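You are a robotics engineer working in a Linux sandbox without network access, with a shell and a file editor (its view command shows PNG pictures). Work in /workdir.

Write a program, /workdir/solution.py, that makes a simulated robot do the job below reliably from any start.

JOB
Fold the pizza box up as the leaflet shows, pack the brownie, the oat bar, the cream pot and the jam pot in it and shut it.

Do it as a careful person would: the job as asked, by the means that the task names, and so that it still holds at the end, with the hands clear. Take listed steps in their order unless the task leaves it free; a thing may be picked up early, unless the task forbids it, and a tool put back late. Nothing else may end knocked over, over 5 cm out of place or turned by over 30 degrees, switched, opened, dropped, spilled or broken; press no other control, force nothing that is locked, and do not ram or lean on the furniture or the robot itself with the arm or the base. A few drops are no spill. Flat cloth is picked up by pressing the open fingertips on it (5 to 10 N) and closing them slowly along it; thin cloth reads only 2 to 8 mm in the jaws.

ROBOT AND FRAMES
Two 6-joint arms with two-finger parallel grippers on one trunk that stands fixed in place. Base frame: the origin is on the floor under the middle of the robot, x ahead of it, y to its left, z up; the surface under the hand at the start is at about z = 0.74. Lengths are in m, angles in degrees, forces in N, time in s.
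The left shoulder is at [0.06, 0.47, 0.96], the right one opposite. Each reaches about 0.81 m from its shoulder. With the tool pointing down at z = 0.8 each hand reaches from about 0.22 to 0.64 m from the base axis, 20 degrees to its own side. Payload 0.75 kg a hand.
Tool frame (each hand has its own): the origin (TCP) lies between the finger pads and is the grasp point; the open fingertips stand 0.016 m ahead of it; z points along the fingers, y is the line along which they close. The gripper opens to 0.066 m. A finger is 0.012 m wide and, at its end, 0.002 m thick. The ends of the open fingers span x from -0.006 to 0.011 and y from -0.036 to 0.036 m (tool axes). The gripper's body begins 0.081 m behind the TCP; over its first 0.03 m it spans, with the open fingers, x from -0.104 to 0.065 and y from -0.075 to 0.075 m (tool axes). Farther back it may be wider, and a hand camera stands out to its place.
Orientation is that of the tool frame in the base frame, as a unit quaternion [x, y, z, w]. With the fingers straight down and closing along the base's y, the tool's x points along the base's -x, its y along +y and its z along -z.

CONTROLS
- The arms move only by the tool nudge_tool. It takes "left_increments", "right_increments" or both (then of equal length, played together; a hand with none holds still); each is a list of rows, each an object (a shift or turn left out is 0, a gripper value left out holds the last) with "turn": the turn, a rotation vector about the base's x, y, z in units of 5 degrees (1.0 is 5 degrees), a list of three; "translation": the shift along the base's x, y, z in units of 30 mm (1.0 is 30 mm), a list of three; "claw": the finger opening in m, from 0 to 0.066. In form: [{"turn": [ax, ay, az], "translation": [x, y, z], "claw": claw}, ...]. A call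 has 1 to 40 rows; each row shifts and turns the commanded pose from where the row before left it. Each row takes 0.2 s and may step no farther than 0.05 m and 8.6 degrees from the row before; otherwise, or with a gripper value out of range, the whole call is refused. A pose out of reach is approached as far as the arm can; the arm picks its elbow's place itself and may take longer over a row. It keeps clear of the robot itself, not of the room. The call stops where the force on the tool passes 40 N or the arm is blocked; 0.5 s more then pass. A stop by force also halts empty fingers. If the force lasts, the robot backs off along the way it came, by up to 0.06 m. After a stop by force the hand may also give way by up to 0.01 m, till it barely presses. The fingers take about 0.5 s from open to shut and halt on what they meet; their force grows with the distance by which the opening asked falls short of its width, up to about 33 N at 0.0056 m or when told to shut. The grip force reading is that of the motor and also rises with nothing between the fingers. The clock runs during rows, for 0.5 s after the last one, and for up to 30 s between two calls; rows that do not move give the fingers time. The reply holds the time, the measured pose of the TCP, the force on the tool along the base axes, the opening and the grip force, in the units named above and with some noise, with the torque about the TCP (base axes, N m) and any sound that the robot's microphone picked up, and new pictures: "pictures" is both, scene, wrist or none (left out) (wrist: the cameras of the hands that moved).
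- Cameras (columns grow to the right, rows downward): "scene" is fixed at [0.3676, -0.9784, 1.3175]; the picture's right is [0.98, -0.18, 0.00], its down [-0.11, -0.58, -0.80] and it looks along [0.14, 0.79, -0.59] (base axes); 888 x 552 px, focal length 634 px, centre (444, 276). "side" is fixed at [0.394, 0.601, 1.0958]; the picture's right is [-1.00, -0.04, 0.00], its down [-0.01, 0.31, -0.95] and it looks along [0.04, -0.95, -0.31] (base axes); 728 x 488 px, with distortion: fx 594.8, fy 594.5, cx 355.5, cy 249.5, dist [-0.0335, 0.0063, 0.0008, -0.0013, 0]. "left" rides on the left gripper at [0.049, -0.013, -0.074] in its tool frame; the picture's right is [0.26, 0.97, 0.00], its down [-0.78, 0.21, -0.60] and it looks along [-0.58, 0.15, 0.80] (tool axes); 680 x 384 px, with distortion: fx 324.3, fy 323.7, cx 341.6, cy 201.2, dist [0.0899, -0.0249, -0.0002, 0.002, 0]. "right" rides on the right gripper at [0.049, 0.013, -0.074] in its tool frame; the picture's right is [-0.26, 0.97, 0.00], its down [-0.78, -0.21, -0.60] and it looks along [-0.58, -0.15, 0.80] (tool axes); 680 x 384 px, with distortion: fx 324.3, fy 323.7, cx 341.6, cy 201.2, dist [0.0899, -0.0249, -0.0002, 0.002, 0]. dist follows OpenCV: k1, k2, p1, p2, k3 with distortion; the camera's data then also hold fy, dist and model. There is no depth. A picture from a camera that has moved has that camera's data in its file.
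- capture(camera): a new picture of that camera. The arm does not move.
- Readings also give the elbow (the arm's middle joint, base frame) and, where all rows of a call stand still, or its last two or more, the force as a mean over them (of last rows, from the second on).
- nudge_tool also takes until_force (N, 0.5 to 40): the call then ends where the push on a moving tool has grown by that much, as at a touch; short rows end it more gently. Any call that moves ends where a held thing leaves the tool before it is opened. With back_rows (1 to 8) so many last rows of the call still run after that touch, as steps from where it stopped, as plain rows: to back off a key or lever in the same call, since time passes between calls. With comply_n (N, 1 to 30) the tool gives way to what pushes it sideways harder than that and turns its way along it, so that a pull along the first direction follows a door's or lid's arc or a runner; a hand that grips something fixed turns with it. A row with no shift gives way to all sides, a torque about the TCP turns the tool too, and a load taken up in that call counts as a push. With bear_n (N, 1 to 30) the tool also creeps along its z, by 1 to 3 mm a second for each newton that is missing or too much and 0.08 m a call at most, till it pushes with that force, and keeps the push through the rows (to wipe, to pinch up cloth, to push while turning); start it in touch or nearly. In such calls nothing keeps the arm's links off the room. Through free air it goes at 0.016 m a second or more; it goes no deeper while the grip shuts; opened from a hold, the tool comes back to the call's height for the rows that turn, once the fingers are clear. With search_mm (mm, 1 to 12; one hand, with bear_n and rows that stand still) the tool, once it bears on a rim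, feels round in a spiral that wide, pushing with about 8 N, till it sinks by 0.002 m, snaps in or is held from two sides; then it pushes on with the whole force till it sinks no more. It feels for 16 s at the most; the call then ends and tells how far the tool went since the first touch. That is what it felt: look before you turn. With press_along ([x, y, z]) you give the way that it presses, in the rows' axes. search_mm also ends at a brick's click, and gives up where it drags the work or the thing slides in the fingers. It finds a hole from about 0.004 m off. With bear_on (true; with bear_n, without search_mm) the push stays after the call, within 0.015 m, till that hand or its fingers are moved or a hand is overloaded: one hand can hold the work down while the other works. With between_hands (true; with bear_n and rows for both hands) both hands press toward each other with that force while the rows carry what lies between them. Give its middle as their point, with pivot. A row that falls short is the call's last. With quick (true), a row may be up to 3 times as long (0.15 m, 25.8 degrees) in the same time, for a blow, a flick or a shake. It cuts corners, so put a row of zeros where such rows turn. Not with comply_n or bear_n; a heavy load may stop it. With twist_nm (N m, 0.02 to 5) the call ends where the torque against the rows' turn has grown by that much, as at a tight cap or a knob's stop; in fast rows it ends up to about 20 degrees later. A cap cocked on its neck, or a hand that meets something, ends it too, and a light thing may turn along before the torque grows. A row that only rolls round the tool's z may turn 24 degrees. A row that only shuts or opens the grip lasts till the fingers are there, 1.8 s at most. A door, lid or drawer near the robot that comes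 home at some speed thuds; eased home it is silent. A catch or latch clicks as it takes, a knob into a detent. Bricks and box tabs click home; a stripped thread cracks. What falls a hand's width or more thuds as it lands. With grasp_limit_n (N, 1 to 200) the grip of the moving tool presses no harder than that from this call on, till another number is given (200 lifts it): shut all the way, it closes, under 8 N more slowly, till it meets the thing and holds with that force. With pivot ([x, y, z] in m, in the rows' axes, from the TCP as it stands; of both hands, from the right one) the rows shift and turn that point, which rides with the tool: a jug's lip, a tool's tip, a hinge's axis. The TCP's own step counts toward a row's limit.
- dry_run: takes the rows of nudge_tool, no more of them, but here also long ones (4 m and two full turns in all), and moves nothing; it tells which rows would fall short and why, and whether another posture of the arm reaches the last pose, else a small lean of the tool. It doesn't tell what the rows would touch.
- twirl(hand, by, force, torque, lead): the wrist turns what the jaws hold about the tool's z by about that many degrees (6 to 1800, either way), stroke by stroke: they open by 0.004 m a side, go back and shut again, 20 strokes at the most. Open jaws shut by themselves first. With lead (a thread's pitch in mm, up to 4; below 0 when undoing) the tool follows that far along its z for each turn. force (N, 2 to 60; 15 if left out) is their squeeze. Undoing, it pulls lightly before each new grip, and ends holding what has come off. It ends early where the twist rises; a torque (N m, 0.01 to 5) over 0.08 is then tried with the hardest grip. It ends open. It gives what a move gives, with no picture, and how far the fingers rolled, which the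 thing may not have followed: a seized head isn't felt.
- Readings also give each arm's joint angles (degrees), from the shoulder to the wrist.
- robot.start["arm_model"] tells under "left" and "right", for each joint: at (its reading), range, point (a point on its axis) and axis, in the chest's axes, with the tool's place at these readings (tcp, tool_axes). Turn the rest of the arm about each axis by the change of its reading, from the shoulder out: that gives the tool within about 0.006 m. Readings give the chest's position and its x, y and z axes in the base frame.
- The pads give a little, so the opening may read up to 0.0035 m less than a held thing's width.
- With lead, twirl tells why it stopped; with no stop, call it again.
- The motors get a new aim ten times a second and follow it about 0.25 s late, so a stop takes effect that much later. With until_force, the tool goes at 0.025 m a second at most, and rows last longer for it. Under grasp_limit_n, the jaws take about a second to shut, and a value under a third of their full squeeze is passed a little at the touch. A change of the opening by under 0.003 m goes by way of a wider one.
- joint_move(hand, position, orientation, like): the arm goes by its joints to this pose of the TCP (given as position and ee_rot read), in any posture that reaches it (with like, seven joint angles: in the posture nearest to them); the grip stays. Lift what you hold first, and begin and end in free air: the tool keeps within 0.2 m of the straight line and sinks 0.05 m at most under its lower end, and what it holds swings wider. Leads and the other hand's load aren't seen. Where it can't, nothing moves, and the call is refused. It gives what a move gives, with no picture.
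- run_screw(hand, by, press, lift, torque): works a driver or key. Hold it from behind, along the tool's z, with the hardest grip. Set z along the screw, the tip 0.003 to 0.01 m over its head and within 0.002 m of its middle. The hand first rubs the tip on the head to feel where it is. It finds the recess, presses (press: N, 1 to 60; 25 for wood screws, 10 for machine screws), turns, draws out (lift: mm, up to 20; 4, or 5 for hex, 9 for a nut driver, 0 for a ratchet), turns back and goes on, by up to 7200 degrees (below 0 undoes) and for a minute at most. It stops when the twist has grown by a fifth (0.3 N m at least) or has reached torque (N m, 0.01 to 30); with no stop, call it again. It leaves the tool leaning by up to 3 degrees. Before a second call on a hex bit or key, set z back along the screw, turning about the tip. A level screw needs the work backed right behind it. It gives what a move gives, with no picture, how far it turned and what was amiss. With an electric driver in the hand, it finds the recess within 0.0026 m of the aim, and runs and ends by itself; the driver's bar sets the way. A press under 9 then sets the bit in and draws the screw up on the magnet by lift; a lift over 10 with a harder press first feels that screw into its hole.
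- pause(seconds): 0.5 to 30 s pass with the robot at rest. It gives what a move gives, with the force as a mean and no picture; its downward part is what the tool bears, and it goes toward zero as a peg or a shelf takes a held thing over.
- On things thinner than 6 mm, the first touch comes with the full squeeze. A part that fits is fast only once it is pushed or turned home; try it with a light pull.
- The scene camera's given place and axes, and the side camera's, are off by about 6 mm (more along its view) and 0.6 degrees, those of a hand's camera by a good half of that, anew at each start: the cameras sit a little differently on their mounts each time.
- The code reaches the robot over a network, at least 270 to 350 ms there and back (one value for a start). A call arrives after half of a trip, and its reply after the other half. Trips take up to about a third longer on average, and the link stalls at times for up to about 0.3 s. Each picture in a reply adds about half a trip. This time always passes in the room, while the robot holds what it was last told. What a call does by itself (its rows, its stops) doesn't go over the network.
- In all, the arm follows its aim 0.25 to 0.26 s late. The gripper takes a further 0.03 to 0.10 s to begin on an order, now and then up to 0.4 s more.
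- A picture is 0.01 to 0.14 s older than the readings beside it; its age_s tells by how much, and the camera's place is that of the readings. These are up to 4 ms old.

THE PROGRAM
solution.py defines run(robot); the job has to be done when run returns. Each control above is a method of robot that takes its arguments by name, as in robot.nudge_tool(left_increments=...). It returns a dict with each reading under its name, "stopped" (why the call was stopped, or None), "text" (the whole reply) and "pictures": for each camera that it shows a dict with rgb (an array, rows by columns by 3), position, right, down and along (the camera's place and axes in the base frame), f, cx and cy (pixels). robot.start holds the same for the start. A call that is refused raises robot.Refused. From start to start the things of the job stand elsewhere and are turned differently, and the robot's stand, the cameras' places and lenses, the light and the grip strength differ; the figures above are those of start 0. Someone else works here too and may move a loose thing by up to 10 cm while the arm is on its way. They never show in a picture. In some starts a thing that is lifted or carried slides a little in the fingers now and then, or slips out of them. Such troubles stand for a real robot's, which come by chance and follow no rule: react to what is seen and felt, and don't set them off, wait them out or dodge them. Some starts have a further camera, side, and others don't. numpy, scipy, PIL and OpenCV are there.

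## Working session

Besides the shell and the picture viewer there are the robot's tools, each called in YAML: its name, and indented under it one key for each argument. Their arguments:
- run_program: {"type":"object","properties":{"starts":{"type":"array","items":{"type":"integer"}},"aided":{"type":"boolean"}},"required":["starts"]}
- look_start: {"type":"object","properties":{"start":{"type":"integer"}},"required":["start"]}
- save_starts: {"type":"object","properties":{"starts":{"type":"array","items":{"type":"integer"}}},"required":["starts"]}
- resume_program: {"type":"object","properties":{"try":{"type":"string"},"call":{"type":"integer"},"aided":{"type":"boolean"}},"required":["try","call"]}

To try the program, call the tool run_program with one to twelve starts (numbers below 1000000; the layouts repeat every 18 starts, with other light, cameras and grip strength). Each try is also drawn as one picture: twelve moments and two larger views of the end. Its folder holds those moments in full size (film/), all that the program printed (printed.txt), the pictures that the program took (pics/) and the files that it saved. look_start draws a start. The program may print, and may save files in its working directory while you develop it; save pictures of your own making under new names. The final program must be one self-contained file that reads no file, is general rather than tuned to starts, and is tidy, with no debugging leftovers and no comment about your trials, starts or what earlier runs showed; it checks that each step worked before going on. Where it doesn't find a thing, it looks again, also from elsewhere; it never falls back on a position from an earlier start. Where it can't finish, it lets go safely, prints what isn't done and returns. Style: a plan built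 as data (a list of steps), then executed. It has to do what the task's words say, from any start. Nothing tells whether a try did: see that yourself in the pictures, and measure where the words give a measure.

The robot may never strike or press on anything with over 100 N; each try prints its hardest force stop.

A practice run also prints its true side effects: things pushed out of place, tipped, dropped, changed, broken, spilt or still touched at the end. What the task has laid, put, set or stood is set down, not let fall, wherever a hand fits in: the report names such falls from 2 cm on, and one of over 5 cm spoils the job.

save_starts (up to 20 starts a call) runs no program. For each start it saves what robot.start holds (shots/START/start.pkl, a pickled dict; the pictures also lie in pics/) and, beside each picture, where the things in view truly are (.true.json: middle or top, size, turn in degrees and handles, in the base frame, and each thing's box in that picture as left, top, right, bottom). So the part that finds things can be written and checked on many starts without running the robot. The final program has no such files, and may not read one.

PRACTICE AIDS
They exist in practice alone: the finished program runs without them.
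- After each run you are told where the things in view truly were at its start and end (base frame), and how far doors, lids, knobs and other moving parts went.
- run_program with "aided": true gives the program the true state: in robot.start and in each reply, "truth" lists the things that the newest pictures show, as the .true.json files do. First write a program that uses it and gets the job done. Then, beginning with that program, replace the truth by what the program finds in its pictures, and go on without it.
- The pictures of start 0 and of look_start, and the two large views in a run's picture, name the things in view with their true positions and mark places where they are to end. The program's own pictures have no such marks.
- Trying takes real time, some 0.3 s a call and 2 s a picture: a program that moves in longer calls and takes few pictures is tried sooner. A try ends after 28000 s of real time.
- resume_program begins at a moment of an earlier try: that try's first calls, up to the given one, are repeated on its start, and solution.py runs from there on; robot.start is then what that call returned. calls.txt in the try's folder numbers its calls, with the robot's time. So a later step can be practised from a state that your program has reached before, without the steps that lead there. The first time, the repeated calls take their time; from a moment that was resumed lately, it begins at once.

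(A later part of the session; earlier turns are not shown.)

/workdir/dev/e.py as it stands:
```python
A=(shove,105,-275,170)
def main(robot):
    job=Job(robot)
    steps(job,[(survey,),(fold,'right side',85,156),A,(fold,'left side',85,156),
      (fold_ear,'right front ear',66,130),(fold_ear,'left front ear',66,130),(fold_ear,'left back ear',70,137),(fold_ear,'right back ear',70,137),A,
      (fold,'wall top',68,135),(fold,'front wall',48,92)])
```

```bash
cd /workdir/dev; ls -la . src; cat mk.sh; cat src/m0_geom.py src/m1_card.py
```

```text
.:
total 14520
drwxr-xr-x 3 agent agent    4096 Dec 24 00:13 .
drwxr-xr-x 8 agent agent    4096 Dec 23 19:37 ..
-rw-r--r-- 1 agent agent 1866767 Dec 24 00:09 a.png
-rw-r--r-- 1 agent agent 2856729 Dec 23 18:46 all0.png
-rw-r--r-- 1 agent agent 2798315 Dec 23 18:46 all1.png
-rw-r--r-- 1 agent agent     974 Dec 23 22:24 an1.py
-rw-r--r-- 1 agent agent    1193 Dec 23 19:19 an14.py
-rw-r--r-- 1 agent agent    1191 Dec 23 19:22 an14b.py
-rw-r--r-- 1 agent agent     694 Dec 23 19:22 an14c.py
-rw-r--r-- 1 agent agent     693 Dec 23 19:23 an14d.py
-rw-r--r-- 1 agent agent    2502 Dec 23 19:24 an14e.py
-rw-r--r-- 1 agent agent  507433 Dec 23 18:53 b.png
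-rw-r--r-- 1 agent agent       1 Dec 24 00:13 cal.py
-rw-r--r-- 1 agent agent     348 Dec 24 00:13 e.py
-rw-r--r-- 1 agent agent    1087 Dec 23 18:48 e1.py
-rw-r--r-- 1 agent agent  395318 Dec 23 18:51 f00.png
-rw-r--r-- 1 agent agent  383909 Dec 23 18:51 f04.png
-rw-r--r-- 1 agent agent  392664 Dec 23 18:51 f05.png
-rw-r--r-- 1 agent agent  381739 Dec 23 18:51 f06.png
-rw-r--r-- 1 agent agent  395858 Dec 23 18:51 f07.png
-rw-r--r-- 1 agent agent  387614 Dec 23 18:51 f08.png
-rw-r--r-- 1 agent agent  377391 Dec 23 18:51 f09.png
-rw-r--r-- 1 agent agent  405729 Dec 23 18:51 f10.png
-rw-r--r-- 1 agent agent  405888 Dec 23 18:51 f11.png
-rw-r--r-- 1 agent agent  382711 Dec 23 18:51 f12.png
-rw-r--r-- 1 agent agent  405959 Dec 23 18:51 f13.png
-rw-r--r-- 1 agent agent  393146 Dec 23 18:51 f14.png
-rw-r--r-- 1 agent agent  371816 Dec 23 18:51 f15.png
-rw-r--r-- 1 agent agent  366343 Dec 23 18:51 f16.png
-rw-r--r-- 1 agent agent    3877 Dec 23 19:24 fit0.py
-rw-r--r-- 1 agent agent    1259 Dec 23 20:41 g1.py
-rw-r--r-- 1 agent agent    1141 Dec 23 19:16 kin.py
-rw-r--r-- 1 agent agent    8768 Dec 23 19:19 lag0.npy
-rw-r--r-- 1 agent agent    8768 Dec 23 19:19 lag13.npy
-rw-r--r-- 1 agent agent    8768 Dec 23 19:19 lag7.npy
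-rw-r--r-- 1 agent agent    2359 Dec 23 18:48 lib0.py
-rw-r--r-- 1 agent agent    5489 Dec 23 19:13 lib1.py
-rw-r--r-- 1 agent agent  370174 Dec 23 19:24 meas0.pkl
-rw-r--r-- 1 agent agent  365060 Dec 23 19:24 meas13.pkl
-rw-r--r-- 1 agent agent  362254 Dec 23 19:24 meas7.pkl
-rw-r--r-- 1 agent agent     113 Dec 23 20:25 mk.sh
-rw-r--r-- 1 agent agent     760 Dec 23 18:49 mont.py
-rw-r--r-- 1 agent agent     690 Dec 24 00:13 off.py
-rw-r--r-- 1 agent agent    2138 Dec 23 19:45 old_m4.py
-rw-r--r-- 1 agent agent    4415 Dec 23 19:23 pnp0.pkl
-rw-r--r-- 1 agent agent    1170 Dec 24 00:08 reach.py
drwxr-xr-x 2 agent agent    4096 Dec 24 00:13 src
-rw-r--r-- 1 agent agent     343 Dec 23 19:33 t1.py
-rw-r--r-- 1 agent agent    1840 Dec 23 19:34 t2.py
-rw-r--r-- 1 agent agent     760 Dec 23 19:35 t3.py
-rw-r--r-- 1 agent agent    1479 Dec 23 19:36 t4.py
-rw-r--r-- 1 agent agent     805 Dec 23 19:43 t5.py
-rw-r--r-- 1 agent agent    1153 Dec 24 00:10 t6.py
-rw-r--r-- 1 agent agent     322 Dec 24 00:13 t7.py
-rw-r--r-- 1 agent agent   10862 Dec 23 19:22 tau0.npz
-rw-r--r-- 1 agent agent   10862 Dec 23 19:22 tau13.npz
-rw-r--r-- 1 agent agent   10862 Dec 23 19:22 tau7.npz
-rw-r--r-- 1 agent agent     646 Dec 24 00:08 top.py
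-rw-r--r-- 1 agent agent    1268 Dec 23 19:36 tv.py
-rw-r--r-- 1 agent agent     840 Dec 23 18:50 util.py
-rw-r--r-- 1 agent agent    1353 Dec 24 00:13 v.py
-rw-r--r-- 1 agent agent       1 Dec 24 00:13 x.py
-rw-r--r-- 1 agent agent    8213 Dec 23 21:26 x_old.py
-rw-r--r-- 1 agent agent    8247 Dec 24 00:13 x_old2.py

src:
total 72
drwxr-xr-x 2 agent agent  4096 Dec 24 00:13 .
drwxr-xr-x 3 agent agent  4096 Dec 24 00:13 ..
-rw-r--r-- 1 agent agent  4906 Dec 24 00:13 dev.py
-rw-r--r-- 1 agent agent  3688 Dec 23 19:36 m0_geom.py
-rw-r--r-- 1 agent agent  5140 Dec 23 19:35 m1_card.py
-rw-r--r-- 1 agent agent 18300 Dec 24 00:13 m2_sight.py
-rw-r--r-- 1 agent agent  6476 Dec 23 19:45 m3_arm.py
-rw-r--r-- 1 agent agent  3088 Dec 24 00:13 m4_job.py
-rw-r--r-- 1 agent agent 11742 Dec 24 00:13 m5_fold.py
cd /workdir/dev; cat src/m*.py src/dev.py cal.py x.py e.py > ../solution.py; python -m py_compile ../solution.py
"""Fold a pizza box blank, pack four snacks in it and shut it.

Lengths are in mm and angles in degrees. The box frame lies on the table under the middle of
the box's floor: x toward its right side, y toward its lid, z up.
"""
import cv2
import numpy as np
from scipy.ndimage import map_coordinates
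from scipy.spatial.transform import Rotation

X, Y, Z = np.eye(3)
TIP = np.array([3.2, 0, 16])
OPEN = 66.0


class Trouble(Exception):
    """A step could not be finished."""


def vec(*values):
    return np.array(values, float)


def unit(v):
    return v / np.linalg.norm(v, axis=-1, keepdims=True)


def turn(axis, angle):
    return cv2.Rodrigues(np.radians(angle) * np.asarray(axis, float))[0]


def rotvec(R):
    return Rotation.from_matrix(R).as_rotvec(degrees=True)


def wrap(angle):
    return (angle + 180) % 360 - 180


class Pose:
    """A rigid placement; pose @ pose chains two, pose(points) carries points."""

    def __init__(self, p=(0, 0, 0), R=np.eye(3)):
        self.p, self.R = np.array(p, float), R

    def __matmul__(self, other):
        return Pose(self(other.p), self.R @ other.R)

    def __call__(self, points):
        return np.asarray(points, float) @ self.R.T + self.p

    def __add__(self, shift):
        return Pose(self.p + shift, self.R)

    def inv(self):
        return Pose(-self.p @ self.R, self.R.T)

    def toward(self, other, share):
        return Pose(self.p + share * (other.p - self.p), turn(rotvec(other.R @ self.R.T), share) @ self.R)


def swing(point, axis, angle):
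    """The turn about a line."""
    R = turn(axis, angle)
    return Pose(point - R @ point, R)


class Chain:
    """An arm's six joints, from the shoulder to the middle between the fingertips."""
    JOINTS = [0, 1, 3, 4, 5, 6]

    def __init__(self, model, chest):
        self.zero = np.array(model['at'])[self.JOINTS]
        self.range = np.array(model['range'])[self.JOINTS]
        self.points = chest(1000 * np.array(model['point'])[self.JOINTS])
        self.axes = unit(np.array(model['axis'])[self.JOINTS]) @ chest.R.T
        tool = Pose(1000 * np.array(model['tcp']), Rotation.from_matrix(np.array(model['tool_axes']).T).as_matrix())
        self.tool = chest @ tool @ Pose(TIP)

    def forward(self, q):
        """The fingertips' pose and each joint's axis and point."""
        R, p, axes, points = np.eye(3), np.zeros(3), np.empty((6, 3)), np.empty((6, 3))
        for i in range(6):
            axes[i], points[i] = R @ self.axes[i], R @ self.points[i] + p
            R = R @ turn(self.axes[i], q[i] - self.zero[i])
            p = points[i] - R @ self.points[i]
        return Pose(p, R) @ self.tool, axes, points

    def inverse(self, pose, q):
        """The joint angles near q for a pose, and how far they miss it."""
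        for _ in range(40):
            now, axes, points = self.forward(q)
            miss = np.r_[pose.p - now.p, 200 * np.radians(rotvec(pose.R @ now.R.T))]
            if np.linalg.norm(miss) < 0.02:
                break
            J = np.vstack([np.cross(axes, now.p - points).T, 200 * axes.T])
            step = np.degrees(J.T @ np.linalg.solve(J @ J.T + 10 * np.eye(6), miss))
            q = np.clip(q + step * min(1, 20 / np.abs(step).max()), *self.range.T)
        return q, np.linalg.norm(miss)

    def weight(self, q):
        """Roughly the torque that the arm's own weight puts on each joint, in N m."""
        pose, axes, points = self.forward(q)
        masses = [(0.9, pose(vec(15, 0, -136)), 6), (0.7, (points[2] + points[4]) / 2, 3), (1.2, (points[1] + points[2]) / 2, 2)]
        return sum(-0.00981 * kg * np.cross(axes, at - points)[:, 2] * (np.arange(6) < n) for kg, at, n in masses)


CARD = 3.0


class Panel:
    """A convex piece of the blank, as it lies flat, with the crease that joins it to its parent."""

    def __init__(self, parent, crease, out, outline):
        self.parent, self.out = parent, vec(*out, 0)
        self.crease, self.axis = vec(*crease, CARD / 2), np.cross(self.out, Z)
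        self.outline = np.array(outline, float)
        along = np.roll(self.outline, -1, 0) - self.outline
        normals = unit(along[:, ::-1] * [1, -1])
        self.normals = normals * np.sign((self.outline[0] - self.outline.mean(0)) @ normals[0])
        self.planes = np.vstack([Z, -Z, np.c_[self.normals, np.zeros(len(normals))]])
        self.limits = np.r_[CARD, 0, (self.normals * self.outline).sum(1)]

    def covers(self, points):
        return (points[:, :2] @ self.normals.T <= self.limits[2:]).all(1)


def strip(y0, half0, y1, half1, x=0):
    return [(x - half0, y0), (x + half0, y0), (x + half1, y1), (x - half1, y1)]


def blank():
    panels = {
        'floor': Panel(None, (0, 0), (0, 1), strip(-91.5, 86.5, 91.5, 86.5)),
        'front wall': Panel('floor', (0, -91.5), (0, -1), strip(-91.5, 88, -134.6, 88)),
        'wall top': Panel('front wall', (0, -134.6), (0, -1), strip(-134.6, 83.5, -141.6, 83.5)),
        'inner wall': Panel('wall top', (0, -141.6), (0, -1), strip(-141.6, 83.5, -182.3, 81.2)),
        'back wall': Panel('floor', (0, 91.5), (0, 1), strip(91.5, 87, 135.2, 87)),
        'lid': Panel('back wall', (0, 135.2), (0, 1), strip(135.2, 82.7, 308, 82.7)),
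        'lid flap': Panel('lid', (0, 308.6), (0, 1), strip(308, 77.3, 342, 66))}
    for side, s in (('right', 1), ('left', -1)):
        for name, parent, crease, out, outline in [
                ('side', 'floor', (86.5, 0), (1, 0), [(86.5, -88), (129.8, -88), (129.8, 88), (86.5, 88)]),
                ('front ear', side + ' side', (0, -88), (0, -1), [(90, -88), (90, -143.8), (118, -143.8), (128, -123), (128, -88)]),
                ('back ear', side + ' side', (0, 88), (0, 1), [(90, 88), (90, 138.2), (118, 138.2), (128, 118), (128, 88)]),
                ('lid wing', 'lid', (81.5, 0), (1, 0), [(82.7, 139.5), (94.5, 144.4), (106.8, 159), (117.3, 178.6), (117.3, 287), (82.7, 301.2)]),
                ('tab', 'inner wall', (0, -182), (0, -1), strip(-182.3, 16.5, -185.2, 15, 48))]:
            panels[f'{side} {name}'] = Panel(parent, np.multiply(crease, [s, 1]), np.multiply(out, [s, 1]), np.multiply(outline, [s, 1]))
    return panels


PANELS = blank()
NAMES = list(PANELS)
SLOTS = [Panel(None, (0, 0), (0, 1), strip(-86.8, 18, -82.4, 18, x)) for x in (-47.8, 47.8)]


def folded(angles):
    """Each panel's pose in the box frame."""
    poses = {'floor': Pose()}
    for name, panel in list(PANELS.items())[1:]:
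        poses[name] = poses[panel.parent] @ swing(panel.crease, panel.axis, angles[name])
    return poses


def hangs_on(name, ancestor):
    return name is not None and (name == ancestor or hangs_on(PANELS[name].parent, ancestor))


def rim_points(panel, spacing):
    points, normals = [], []
    for a, b, normal in zip(panel.outline, np.roll(panel.outline, -1, 0), panel.normals):
        length = np.linalg.norm(b - a)
        if length > 8:
            for share in np.linspace(2.5 / length, 1 - 2.5 / length, max(2, round(length / spacing))):
                points.append([*(a + share * (b - a)), CARD])
                normals.append([*normal, 0])
    return np.reshape(points, (-1, 3)), np.reshape(normals, (-1, 3))


def cut_edges():
    """Points on the cut edges of both faces, in the flat blank: panel, place, direction, and whether in a slot."""
    parts = []
    for name, panel in [*PANELS.items(), *(('floor', slot) for slot in SLOTS)]:
        points, normals = rim_points(panel, 5)
        slot = panel in SLOTS
        free = slot | ~np.any([other.covers(points + 0.5 * normals) for other in PANELS.values()], 0)
        for face in (points, points - CARD * Z)[:1 if slot else 2]:
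            parts.append((np.full(free.sum(), NAMES.index(name)), face[free], np.cross(Z, normals[free]), np.full(free.sum(), slot)))
    return [np.concatenate(column) for column in zip(*parts)]


EDGE_PANEL, EDGE_POINT, EDGE_ALONG, EDGE_IN_SLOT = cut_edges()
OWNERS = np.array([[hangs_on(name, ancestor) for ancestor in NAMES] for name in NAMES])


def cast(poses, origin, rays):
    """For rays in the box frame: whether they first meet a white face, and how far away."""
    depth, white = np.full(len(rays), np.inf), np.zeros(len(rays), bool)
    for name, panel in PANELS.items():
        start, ways = poses[name].inv()(origin), rays @ poses[name].R
        rate = ways @ panel.planes.T + 1e-12
        reach = (panel.limits - panel.planes @ start) / rate
        entries = np.where(rate < 0, reach, -np.inf)
        enter = entries.max(1)
        hit = (enter > 0) & (enter < np.where(rate > 0, reach, np.inf).min(1)) & (enter < depth)
        face = entries[hit].argmax(1) < 2
        if name == 'floor':
            face &= ~np.any([slot.covers(start + enter[hit, None] * ways[hit]) for slot in SLOTS], 0)
        depth[hit], white[hit] = enter[hit], face
    return white, depth
```

```bash
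cd /workdir/dev; cat src/m2_sight.py
```

```text
class Picture:
    """A camera's picture, with the lens and the place that the robot reports for it."""

    def __init__(self, camera, data, joints=None):
        self.camera, self.rgb, self.joints = camera, np.asarray(data['rgb']), joints
        self.focal = vec(data['f'], data.get('fy', data['f']))
        self.centre = vec(data['cx'], data['cy'])
        self.dist = np.array(data.get('dist', np.zeros(5)), float)
        axes = Rotation.from_matrix(np.array([data['right'], data['down'], data['along']]).T).as_matrix()
        self.reported = Pose(1000 * np.array(data['position']), axes)
        self.size = vec(*self.rgb.shape[1::-1])
        self.blue = cv2.GaussianBlur(self.rgb[:, :, 2].astype(np.float32), (0, 0), 0.7)
        self.bright = np.percentile(self.blue, 97)
        self.glow = cv2.dilate(np.max(self.rgb, 2), np.ones((7, 7)))
        self.clear = np.ones(self.blue.shape, np.uint8)
        self.gaps = None

    def project(self, points):
        """Pixels of points given in the camera's axes."""
        xy = np.clip(points[..., :2] / np.maximum(points[..., 2:], 1), -1.5, 1.5)
        k1, k2, p1, p2, k3 = self.dist
        r = (xy * xy).sum(-1, keepdims=True)
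        skew = 2 * xy * (xy @ [p2, p1])[..., None] + r * [p2, p1]
        return (xy * (1 + r * (k1 + r * (k2 + r * k3))) + skew) * self.focal + self.centre

    def rays(self, pixels):
        xy = (pixels - self.centre) / self.focal
        for _ in range(5):
            rays = np.concatenate([xy, np.ones_like(xy[..., :1])], -1)
            xy = xy + (pixels - self.project(rays * 10)) / self.focal
        return unit(np.concatenate([xy, np.ones_like(xy[..., :1])], -1))

    def shows(self, pixels):
        inside = ((pixels > 5) & (pixels < self.size - 6)).all(-1)
        u, v = np.moveaxis(np.clip(pixels, 0, self.size - 1).astype(int), -1, 0)
        return inside & (self.clear[v, u] > 0)

    def lit(self, pixels):
        """Whether there is anything bright near these pixels."""
        u, v = np.moveaxis(np.clip(pixels, 0, self.size - 1).astype(int), -1, 0)
        return self.glow[v, u] > 0.3 * self.bright

    def gap(self, pixels, normals, most):
        """How far each pixel is from a white-to-dark edge that faces the way of its normal, as a share of most."""
        if self.gaps is None:
            level = np.log(self.blue + 0.08 * self.bright)
            gx, gy = (cv2.Sobel(level, cv2.CV_32F, *d) / 8 for d in ((1, 0), (0, 1)))
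            ridge = cv2.Canny((gx * 2000).astype(np.int16), (gy * 2000).astype(np.int16), 130, 200, L2gradient=True) > 0
            ridge &= (cv2.dilate(self.blue, np.ones((5, 5))) > 0.42 * self.bright) & (self.clear > 0)
            facing = np.degrees(np.arctan2(-gy, -gx))
            self.gaps = np.array([cv2.distanceTransform(np.uint8(~(ridge & (np.abs(wrap(facing - 22.5 * k)) < 28))), cv2.DIST_L2, 3) for k in range(16)])
        k = np.round(np.degrees(np.arctan2(normals[..., 1], normals[..., 0])) / 22.5).astype(int) % 16
        u, v = np.moveaxis(np.clip(pixels + 0.5, 0, self.size - 1).astype(int), -1, 0)
        return np.where(self.shows(pixels), np.minimum(self.gaps[k, v, u] / most, 1), 0.7)

    def edges(self, pixels, normals, reach):
        """The offset along each normal to a white-to-dark edge; whether there is one; whether the spot is lit."""
        steps = np.arange(-reach - 2, reach + 2.1, 0.5)
        line = pixels[:, None] + steps[None, :, None] * normals[:, None]
        value = map_coordinates(self.blue, [line[..., 1], line[..., 0]], order=1, mode='nearest')
        before, after = value[:, :-8], value[:, 8:]
        slope = value[:, 3:-5] - value[:, 5:-3]
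        good = (np.minimum(after, value[:, 6:-2]) < 0.72 * before) & (before > 0.35 * self.bright)
        k = (slope * good * (1 - 0.3 * np.abs(steps[4:-4]) / reach)).argmax(1)
        rows = np.arange(len(k))
        found = good[rows, k] & (k > 0) & (k < slope.shape[1] - 1)
        k = np.clip(k, 1, slope.shape[1] - 2)
        a, b, c = (slope[rows, k + i] for i in (-1, 0, 1))
        offset = steps[k + 4] + 0.5 * np.clip(0.5 * (a - c) / np.minimum(a - 2 * b + c, -1e-6), -1, 1)
        return offset, found, value.max(1) > 0.35 * self.bright


def finger_edges():
    """Points on the outline of the open fingertips as a hand's camera sees them, in the fingertips' frame."""
    points, dark, along = [], [], []
    for s in (1, -1):
        high, low = vec(4.8, 32.7 * s, 0), vec(-4.8, 32.7 * s, 0)
        for a, b, inward in [(high, low, -Z), (low, low + vec(-4, s, -12), X), (high + vec(0.3, 1.2 * s, 0), high + vec(2.4, 7.5 * s, -12), -X)]:
            for share in np.linspace(0.2, 0.8, 6):
                points.append(a + share * (b - a))
                along.append(unit(b - a))
                dark.append(inward)
    return np.array(points), np.array(along), np.array(dark)


FINGER_POINT, FINGER_ALONG, FINGER_DARK = finger_edges()
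FINGER_HULL = np.array([(6.8, 31, 2), (-6.5, 31, 2), (6.8, 36, 2), (18, 35, -62), (-28, 35, -62), (14, 74, -62), (-28, 74, -62)])


class Sight:
    """What the pictures tell, as one Kalman filter: the box's place and fold angles, and the errors of the
    arms' readings and of the cameras' mounts. Each picture's card edges are matched with a model of the blank."""

    def __init__(self, chains):
        self.chains, self.index, spread = chains, {}, []
        parts = [('box', [150, 150, 2, 30]), ('folds', [0.01] * len(NAMES)), ('scene', [8] * 3 + [0.7] * 3), ('shake', [0.3] * 3 + [0.08] * 3)]
        for hand in chains:
            parts += [(hand, [3, 3, 5, 0.3, 0.3, 0.3]), (hand + ' foot', [4, 4, 4]),
                      (hand + ' joints', [0.8, 1, 1, 2, 2, 3.5]), (hand + ' sag', [0.001, 0.05, 0.05, 0.3, 0.3, 0.001])]
        for name, sigmas in parts:
            self.index[name] = np.arange(len(spread), len(spread) + len(sigmas))
            spread += sigmas
        self.x, self.P = np.zeros(len(spread)), np.diag(np.square(spread))
        self.x[self.index['box']] = 430, -220, 740, 180
        for hand in chains:
            self.x[self.index[hand + ' sag']] = 0, 0.08, 0, -0.25, -0.35, 0

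    def __getitem__(self, name):
        return self.x[self.index[name]]

    def fold_index(self, name):
        return self.index['folds'][NAMES.index(name)]

    @property
    def box(self):
        return Pose(self['box'][:3], turn(Z, self['box'][3]))

    @property
    def angles(self):
        return dict(zip(NAMES, self['folds']))

    def bend(self, hand, q):
        """How far the true joint angles lie from their readings."""
        return self[hand + ' joints'] + self[hand + ' sag'] * self.chains[hand].weight(q)

    def hand(self, hand, q):
        """Where the fingertips truly are at these joint readings."""
        return self.chains[hand].forward(q + self.bend(hand, q))[0] + self[hand + ' foot']

    def doubt(self, shift=0.0, spin=0.0, folds=None):
        """Allow for the box having moved, and for creases having changed by about so much: {panel: (angle, spread)}."""
        i = self.index['box']
        self.P[i, i] += np.square([shift, shift, 0, spin])
        for name, (angle, spread) in (folds or {}).items():
            i = self.fold_index(name)
            self.P[i, :] = self.P[:, i] = 0
            self.x[i], self.P[i, i] = angle, spread ** 2

    def mount(self, picture):
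        """A hand camera's pose in the fingertips' frame."""
        given = self.chains[picture.camera].forward(picture.joints)[0].inv() @ picture.reported
        return given @ Pose(self[picture.camera][:3], turn(self[picture.camera][3:], 1))

    def eye(self, picture):
        if picture.joints is None:
            pose = picture.reported @ Pose(self['scene'][:3], turn(self['scene'][3:], 1))
        else:
            pose = self.hand(picture.camera, picture.joints) @ self.mount(picture)
        return pose @ Pose(self['shake'][:3], turn(self['shake'][3:], 1))

    def mask_fingers(self, picture):
        if picture.joints is not None:
            for s in (1, -1):
                pixels = picture.project(self.mount(picture).inv()(FINGER_HULL * [1, s, 1]))
                cv2.fillConvexPoly(picture.clear, cv2.convexHull(pixels.astype(np.int32)), 0)

    def outline(self, picture, among=None):
        """The model's white-to-dark edges in a picture: their numbers, places in the box frame, pixels and normals."""
        poses, eye = folded(self.angles), self.box.inv() @ self.eye(picture)
        n = np.arange(len(EDGE_PANEL)) if among is None else np.flatnonzero(among[EDGE_PANEL])
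        R, p = (np.array([getattr(poses[name], part) for name in NAMES])[EDGE_PANEL[n]] for part in 'Rp')
        points = np.einsum('nij,nj->ni', R, EDGE_POINT[n]) + p
        local = eye.inv()(points)
        pixels = picture.project(local)
        run = picture.project(eye.inv()(points + np.einsum('nij,nj->ni', R, EDGE_ALONG[n]))) - pixels
        keep = picture.shows(pixels) & (local[:, 2] > 20) & (np.linalg.norm(run, axis=1) > 0.25 * picture.focal[0] / local[:, 2])
        n, points, pixels, normals = n[keep], points[keep], pixels[keep], unit(run[keep])[:, ::-1] * [1, -1]
        probes = pixels[:, None] + vec(-1.7, -0.5, 0.5, 1.7)[:, None] * normals[:, None]
        white, depth = (a.reshape(-1, 4) for a in cast(poses, eye.p, picture.rays(probes.reshape(-1, 2)) @ eye.R.T))
        own = np.abs(depth[:, 1:3].min(1) - np.linalg.norm(points - eye.p, axis=1)) < 5
        keep = own & (white[:, 0] == white[:, 1]) & (white[:, 1] != white[:, 2]) & (white[:, 2] == white[:, 3])
        return n[keep], points[keep], pixels[keep], (normals * np.where(white[:, :1], 1, -1))[keep]

    def slopes(self, picture, n, points):
        """How the pixels of these model points move with each entry of the state."""
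        box, eye, poses = self.box, self.eye(picture), folded(self.angles)
        world, degree = box(points), np.radians(1)
        moves = np.zeros((len(points), len(self.x), 3))
        i = self.index['box']
        moves[:, i[:3]] = np.eye(3)
        moves[:, i[3]] = degree * np.cross(Z, world - box.p)
        for k, name in enumerate(NAMES[1:], 1):
            hinge = box @ poses[name]
            moves[:, self.fold_index(name)] = degree * OWNERS[EDGE_PANEL[n], k, None] * np.cross(hinge.R @ PANELS[name].axis, world - hinge(PANELS[name].crease))
        if picture.joints is not None:
            hand = picture.camera
            _, axes, joints = self.chains[hand].forward(picture.joints + self.bend(hand, picture.joints))
            moves[:, self.index[hand + ' foot']] = -np.eye(3)
            moves[:, self.index[hand + ' joints']] = -degree * np.cross(axes, world[:, None] - joints)
            moves[:, self.index[hand + ' sag']] = moves[:, self.index[hand + ' joints']] * self.chains[hand].weight(picture.joints)[:, None]
        return self.lens_slopes(picture, eye.inv()(world), moves @ eye.R, (picture.camera, 'shake'))

    def lens_slopes(self, picture, local, moves, mounts):
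        for name in mounts:
            moves[:, self.index[name][:3]] = -np.eye(3)
            moves[:, self.index[name][3:]] = -np.radians(1) * np.cross(np.eye(3), local[:, None])
        lens = np.stack([picture.project(local + 0.5 * d) - picture.project(local - 0.5 * d) for d in np.eye(3)], 1)
        return moves @ lens

    def correct(self, prior, slopes, offsets, weights):
        """One step of the iterated update; returns the covariance that goes with it."""
        info = np.linalg.inv(self.P) + slopes.T @ (weights[:, None] * slopes)
        self.x = prior + np.linalg.solve(info, slopes.T @ (weights * (offsets + slopes @ (self.x - prior))))
        return np.linalg.inv(info)

    def see_fingers(self, picture):
        """Place a hand's camera on its hand by where it shows the open fingertips."""
        prior = self.x.copy()
        for reach in (20, 12, 6, 3, 2):
            back = self.mount(picture).inv()
            pixels = picture.project(back(FINGER_POINT))
            normals = unit(picture.project(back(FINGER_POINT + FINGER_ALONG)) - pixels)[:, ::-1] * [1, -1]
            normals *= np.sign(((picture.project(back(FINGER_POINT + FINGER_DARK)) - pixels) * normals).sum(1))[:, None]
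            offsets, found, _ = picture.edges(pixels, normals, reach)
            slopes = self.lens_slopes(picture, back(FINGER_POINT), np.zeros((len(pixels), len(self.x), 3)), (picture.camera,))
            after = self.correct(prior, np.einsum('ndk,nk->nd', slopes, normals), offsets, 0.3 * found / (1 + (3 * offsets / reach) ** 2))
        if found.mean() < 0.75 or np.median(np.abs(offsets)) > 0.8:
            self.x = prior
            return False
        self.P = after
        return True

    def search(self, picture, prior, among):
        """Move the state to where the model's edges lie best on the picture's, within what is in doubt."""
        n, points, pixels, normals = self.outline(picture, among)
        if len(n) < 12:
            return
        some = np.linspace(0, len(n) - 1, min(len(n), 160)).astype(int)
        pixels, normals, root = pixels[some], normals[some], np.linalg.cholesky(self.P)
        slopes = np.einsum('ndk,de->nke', self.slopes(picture, n[some], points[some]), root)
        _, strength, modes = np.linalg.svd(slopes.reshape(-1, len(root)), full_matrices=False)
        strength /= np.sqrt(len(some))
        modes = modes[strength > 1]
        if not len(modes):
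            return
        slopes, random = slopes @ modes.T, np.random.default_rng(len(n))
        here = modes @ np.linalg.solve(root, self.x - prior)
        best = np.zeros((1, len(modes)))
        for spread in np.geomspace(1.3 * strength[0], 1, 7):
            trials = best[random.integers(len(best), size=900)] + random.normal(size=(900, len(modes))) * np.minimum(1, spread / strength[:len(modes)])
            trials = np.vstack([best, trials])
            cost = picture.gap(pixels + np.einsum('nke,te->tnk', slopes, trials), normals, 3 + 0.6 * spread).mean(1)
            best = trials[np.argsort(cost + 0.004 * ((trials + here) ** 2).sum(1))[:20]]
        self.x = self.x + root @ modes.T @ best[0]

    def update(self, picture, among=None, least=0.55):
        """Take in a picture. False, with nothing changed, if the model does not fit it."""
        i = self.index['shake']
        self.P[i, :] = self.P[:, i] = 0
        self.x[i], self.P[i, i] = 0, np.square([0.3] * 3 + [0.08] * 3)
        prior, self.shown = self.x.copy(), 0
        self.mask_fingers(picture)
        self.search(picture, prior, among)
        for reach in (8, 5, 3, 2.5, 2.5):
            n, points, pixels, normals = self.outline(picture, among)
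            if len(n) < 12:
                self.x = prior
                return False
            offsets, found, lit = picture.edges(pixels, normals, reach)
            slopes = np.einsum('ndk,nk->nd', self.slopes(picture, n, points), normals)
            after = self.correct(prior, slopes, offsets, 0.2 * found / (1 + (3 * offsets / reach) ** 2))
        near = found & (np.abs(offsets) < 1.5)
        self.shown = lit.sum()
        self.match = near.sum() / max(lit.sum(), 1), near.sum()
        if near.sum() < max(12, least * self.shown):
            self.x = prior
            return False
        self.P = after
        return True

    def find_box(self, picture, span, spin, among=None):
        """Look for the box, folded as it is, anywhere within span and spin of where it was thought to be."""
        _, points, pixels, normals = self.outline(picture, among)
        some = np.linspace(0, len(points) - 1, 100).astype(int)
        back, origin, places = self.eye(picture).inv(), self['box'], []
        shifts = np.mgrid[-span:span + 1:10, -span:span + 1:10, 0:1].reshape(3, -1).T + origin[:3]
        for change in np.arange(-spin, spin + 1, 3):
            trial = picture.project(back(shifts[:, None] + points[some] @ turn(Z, origin[3] + change).T))
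            cost = picture.gap(trial, normals[some] @ turn(Z, change)[:2, :2], 12).mean(1)
            places.append((cost.min(), *shifts[cost.argmin()], origin[3] + change))
        x, P, i = self.x, self.P, self.index['box'][[0, 1, 3]]
        for _, *place in sorted(places)[:4]:
            self.x, self.P = x.copy(), P.copy()
            self.x[self.index['box']] = place
            self.P[i, :] = self.P[:, i] = 0
            self.P[i, i] = np.square([12, 12, 3])
            if self.update(picture, among):
                return True
        self.x, self.P = x, P
        return False

    def scan(self, pictures, name, low, high, among):
        """Try a crease at all angles in a range; keep the one that the pictures bear out best."""
        i, angles, scores = self.fold_index(name), np.arange(low, high + 1, 2.0), []
        for self.x[i] in angles:
            score = 0
            for picture in pictures:
                n, _, pixels, normals = self.outline(picture, among)
                near = picture.joints is not None
                lit = picture.lit(pixels)
                score += (1 if near else 0.5) * (lit * (0.6 - picture.gap(pixels, normals, 7 if near else 3))).sum()
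            scores.append(score)
        self.doubt(folds={name: (angles[np.argmax(scores)], 2.5)})
        self.scores = angles, np.array(scores)
        return max(scores)

    @staticmethod
    def moved(ranges):
        """For each panel, which of these creases move it."""
        return OWNERS[:, [name in ranges for name in NAMES]]

    def observe(self, pictures, ranges, shift):
        """Take in pictures after the box may have slid by about shift, and creases may have moved within ranges.
        False if one of them shows enough of the box's place and does not fit."""
        names, moved = [name for name in NAMES if name in ranges], self.moved(ranges)
        self.doubt(shift, shift / 4, {name: (np.clip(self.angles[name], *ranges[name]), 0.01) for name in names})
        found = [(self.update(picture, ~moved.any(1)), self.shown > 60) for picture in pictures]
        if not any(fits for fits, _ in found) or found[0] == (False, True):
            return False
        for k, name in enumerate(names):
            self.scan(pictures, name, *ranges[name], moved[:, k] & ~moved[:, k + 1:].any(1))
        return not names or any([self.update(picture) for picture in pictures])
```

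```bash
cd /workdir/dev; cat src/m3_arm.py src/m4_job.py
```

```text
FRICTION = vec(0.15, 0.75, 0.4, 0.1, 0.15, 0.15)
STIFFNESS = vec(2.2, 4.4, 4, 1.35, 2.5, 0.18)


def down(azimuth):
    """Fingers straight down, with the camera's side toward this azimuth."""
    return turn(Z, azimuth) @ np.diag([1.0, -1, -1])


class Arm:
    """Moves one hand's fingertips to true poses in the base frame, allowing for the joints' errors, friction and give."""

    def __init__(self, job, name):
        self.job, self.name, self.chain = job, name, job.sight.chains[name]
        self.slack = np.zeros(6)
        self.claw = 1000 * self.reading('gripper_width')
        self.anchor()

    def reading(self, name):
        return np.array(self.job.reply[f'{self.name}_{name}'])

    @property
    def q(self):
        tool = Pose(1000 * self.reading('position'), Rotation.from_quat(self.reading('ee_rot')).as_matrix())
        return self.chain.inverse(tool @ Pose(TIP), self.reading('joint angles')[Chain.JOINTS])[0]

    @property
    def pose(self):
        return self.job.sight.hand(self.name, self.q)

    @property
    def width(self):
        return 1000 * float(self.reading('gripper_width'))

    def anchor(self):
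        """Reckon the next move from where the hand has come to rest."""
        self.q_goal, self.goal, self.load = self.q, self.pose, np.zeros(6)
        self.aim = self.chain.forward(self.q_goal + FRICTION * self.slack)[0]

    def solve(self, pose, q=None):
        """The joint readings at which the fingertips have this pose, and how far they miss it."""
        sight, miss = self.job.sight, 0
        if q is None:
            way = pose.p - 200 * pose.R[:, 2] - self.chain.points[0]
            q = vec(np.degrees(np.arctan2(way[1], way[0])), 25, 80, 0, 70, 0)
            q[5] = rotvec(self.chain.forward(q)[0].R.T @ pose.R)[2]
        for _ in range(2):
            bend = sight.bend(self.name, q)
            q, miss = self.chain.inverse(pose + -sight[self.name + ' foot'], q + bend)
            q = q - bend
        return q, miss

    def rows_to(self, q, claw):
        """The rows that take the command on to these joint readings."""
        self.slack = np.clip(self.slack + (q - self.q_goal) / 0.12, -1, 1)
        pose, axes, points = self.chain.forward(q)
        give = (np.cross(axes, pose.p - points) @ self.load[:3] + axes @ self.load[3:]) / 1000 / STIFFNESS
        aim = self.chain.forward(q + FRICTION * self.slack + give)[0]
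        shift, spin = aim(-TIP) - self.aim(-TIP), rotvec(aim.R @ self.aim.R.T)
        count = int(max(np.linalg.norm(shift) / 49, np.linalg.norm(spin) / 8.5)) + 1
        self.q_goal, self.aim = q, aim
        row = {'translation': (shift / count / 30).tolist(), 'turn': (spin / count / 5).tolist(), 'claw': float(np.clip(claw, 0, OPEN)) / 1000}
        return [row] * count

    def send(self, rows, free, **options):
        for first in range(0, len(rows), 40):
            reply = self.job.call('nudge_tool', **{self.name + '_increments': rows[first:first + 40]}, **options)
            if reply['stopped']:
                self.slack = np.zeros(6)
                break
        if free or reply['stopped']:
            self.anchor()
        return reply

    def move(self, *path, claw=None, step=30, spin=7, free=True, push=None, wait=0, **options):
        """Go straight from pose to pose; claw may list one opening for each. push is the force and the torque
        (N mm, about the fingertips) to put on what the fingers touch; in touch it lasts till another is given."""
        rows, stops, start = [], [], self.load
        end = push if push is not None else np.zeros(6) if free else start
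        for pose, self.claw in zip(path, np.broadcast_to(self.claw if claw is None else claw, len(path))):
            count = int(max(np.linalg.norm(pose.p - self.goal.p) / step, np.linalg.norm(rotvec(pose.R @ self.goal.R.T)) / spin)) + 1
            stops += [(self.goal.toward(pose, i / count), self.claw) for i in range(1, count + 1)]
            self.goal = pose
        stops += stops[-1:] * wait
        for i, (pose, opening) in enumerate(stops, 1):
            q, miss = self.solve(pose, self.q_goal)
            if miss > 6:
                raise Trouble(f'the {self.name} hand cannot reach {pose.p.round()}')
            self.load = start + (end - start) * min(1, i / min(3, len(stops)))
            rows += self.rows_to(q, opening)
        return self.send(rows, free, **options)

    def travel(self, pose, claw=None, height=850):
        """Go to a pose by the joints, through free air, with the fingertips at that height or higher on the way."""
        self.claw = self.claw if claw is None else claw
        q, miss = self.solve(pose)
        if miss > 2:
            raise Trouble(f'the {self.name} hand cannot reach {pose.p.round()}')
        stops = [self.solve(self.goal + max(0, height - self.goal.p[2]) * Z, self.q_goal)[0], self.solve(pose + max(0, height - pose.p[2]) * Z, q)[0], q]
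        rows, self.goal, self.load = [], pose, np.zeros(6)
        for stop in stops:
            start = self.q_goal
            count = int(np.max(np.abs(stop - start) / [5, 5, 5, 7, 7, 7.5]) + 0.9)
            for i in range(1, count + 1):
                rows += self.rows_to(start + (stop - start) * i / count, self.claw)
        return self.send(rows or self.rows_to(q, self.claw), True)

    def settle(self, pose, within=1.2, tries=3, **options):
        """Correct what the soft joints have left of a move."""
        for _ in range(tries):
            now = self.pose
            if np.linalg.norm(now.p - pose.p) < within and np.linalg.norm(rotvec(now.R @ pose.R.T)) < 0.6 * within:
                break
            self.move(pose, wait=1, **options)


class Cell:
    """The robot, its arms and what it has seen."""

    def __init__(self, robot):
        self.robot, self.reply = robot, robot.start
        chest = Pose(1000 * np.array(self.reply['chest position']), np.array(self.reply['chest axes']).T)
        self.sight = Sight({hand: Chain(self.reply['arm_model'][hand], chest) for hand in ('right', 'left')})
        self.right, self.left = Arm(self, 'right'), Arm(self, 'left')

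    def call(self, control, **arguments):
        reply = getattr(self.robot, control)(**arguments)
        self.reply = {**self.reply, **reply}
        return reply

    def picture(self, camera):
        data = self.call('capture', camera=camera)['pictures'][camera]
        return Picture(camera, data, None if camera == 'scene' else getattr(self, camera).q)


class Job(Cell):
    """The robot at work on the box."""

    def look(self, ranges=None, shift=6):
        """See where the box lies, and how the creases named stand within their ranges."""
        sight, ranges = self.sight, ranges or {}
        for attempt in range(3):
            scene = self.picture('scene')
            pictures = [scene, self.picture('right')]
            if sight.observe(pictures, ranges, shift):
                return
            if sight.find_box(scene, 130, 36, ~sight.moved(ranges).any(1)) and sight.observe(pictures, ranges, 3):
                return
            self.right.travel(sight.box @ Pose([40, 120 * attempt, 230], down(0)), claw=OPEN)
        raise Trouble('the box cannot be made out')

    def hover(self, place, claw=OPEN):
        """Bring the right hand to a pose that goes with the box, and look; again if the box has been moved meanwhile."""
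        for _ in range(3):
            pose = place()
            if np.linalg.norm(self.right.goal.p - pose.p) < 25 and np.linalg.norm(rotvec(self.right.goal.R @ pose.R.T)) < 8:
                return
            self.right.travel(pose, claw=claw)
            self.look(shift=2)
        raise Trouble('the box does not stay in its place')


def table_edge(sight, picture):
    """How far ahead the table's near edge lies: where its wood begins, to the right of the robot's middle."""
    xs, ys = np.meshgrid(np.arange(120, 420, 4), np.arange(-600, 100, 10))
    pixels = picture.project(sight.eye(picture).inv()(np.dstack([xs, ys, np.full(xs.shape, sight.box.p[2])])))
    u, v = np.moveaxis(np.clip(pixels, 0, picture.size - 1).astype(int), -1, 0)
    red, _, blue = np.moveaxis(cv2.blur(picture.rgb, (3, 3))[v, u].astype(float), -1, 0)
    wood = picture.shows(pixels) & (red > 1.45 * blue + 10) & (red > 0.3 * picture.bright)
    share = wood.mean(0)
    return xs[0, np.argmax(share > 0.35 * share.max())]


def survey(job):
    """Find the blank, and learn the right arm's errors from pictures of it taken in several postures."""
    sight, arm = job.sight, job.right
    job.left.travel(Pose([300, 330, 1000], down(180)))
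    for spot in ([330, -420, 1020], [300, -150, 1050], [350, -600, 1000]):
        arm.travel(Pose(spot, down(180)))
        scene = job.picture('scene')
        if sight.find_box(scene, 190, 54):
            break
    else:
        raise Trouble('the blank is not to be seen')
    job.edge = table_edge(sight, scene)
    for target, azimuth, lean, distance in [((0, 40), 0, (0, 0), 280), ((0, -80), 70, (0, 20), 200), ((0, 200), -70, (20, 0), 210), ((0, 130), 20, (0, -35), 200)]:
        R = sight.box.R @ turn([*lean, 0], 1) @ down(azimuth)
        pose = Pose(sight.box([*target, 0]) - R @ (distance * vec(-0.58, -0.15, 0.8) + vec(46, 13, -90)), R)
        while arm.solve(pose)[1] > 1 or arm.solve(pose)[0][2] < 40:
            pose += 20 * unit((arm.chain.points[0] - pose.p) * [1, 1, 0])
        arm.travel(pose)
        picture = job.picture('right')
        sight.see_fingers(picture)
        if not sight.update(picture):
            job.look(shift=20)
```

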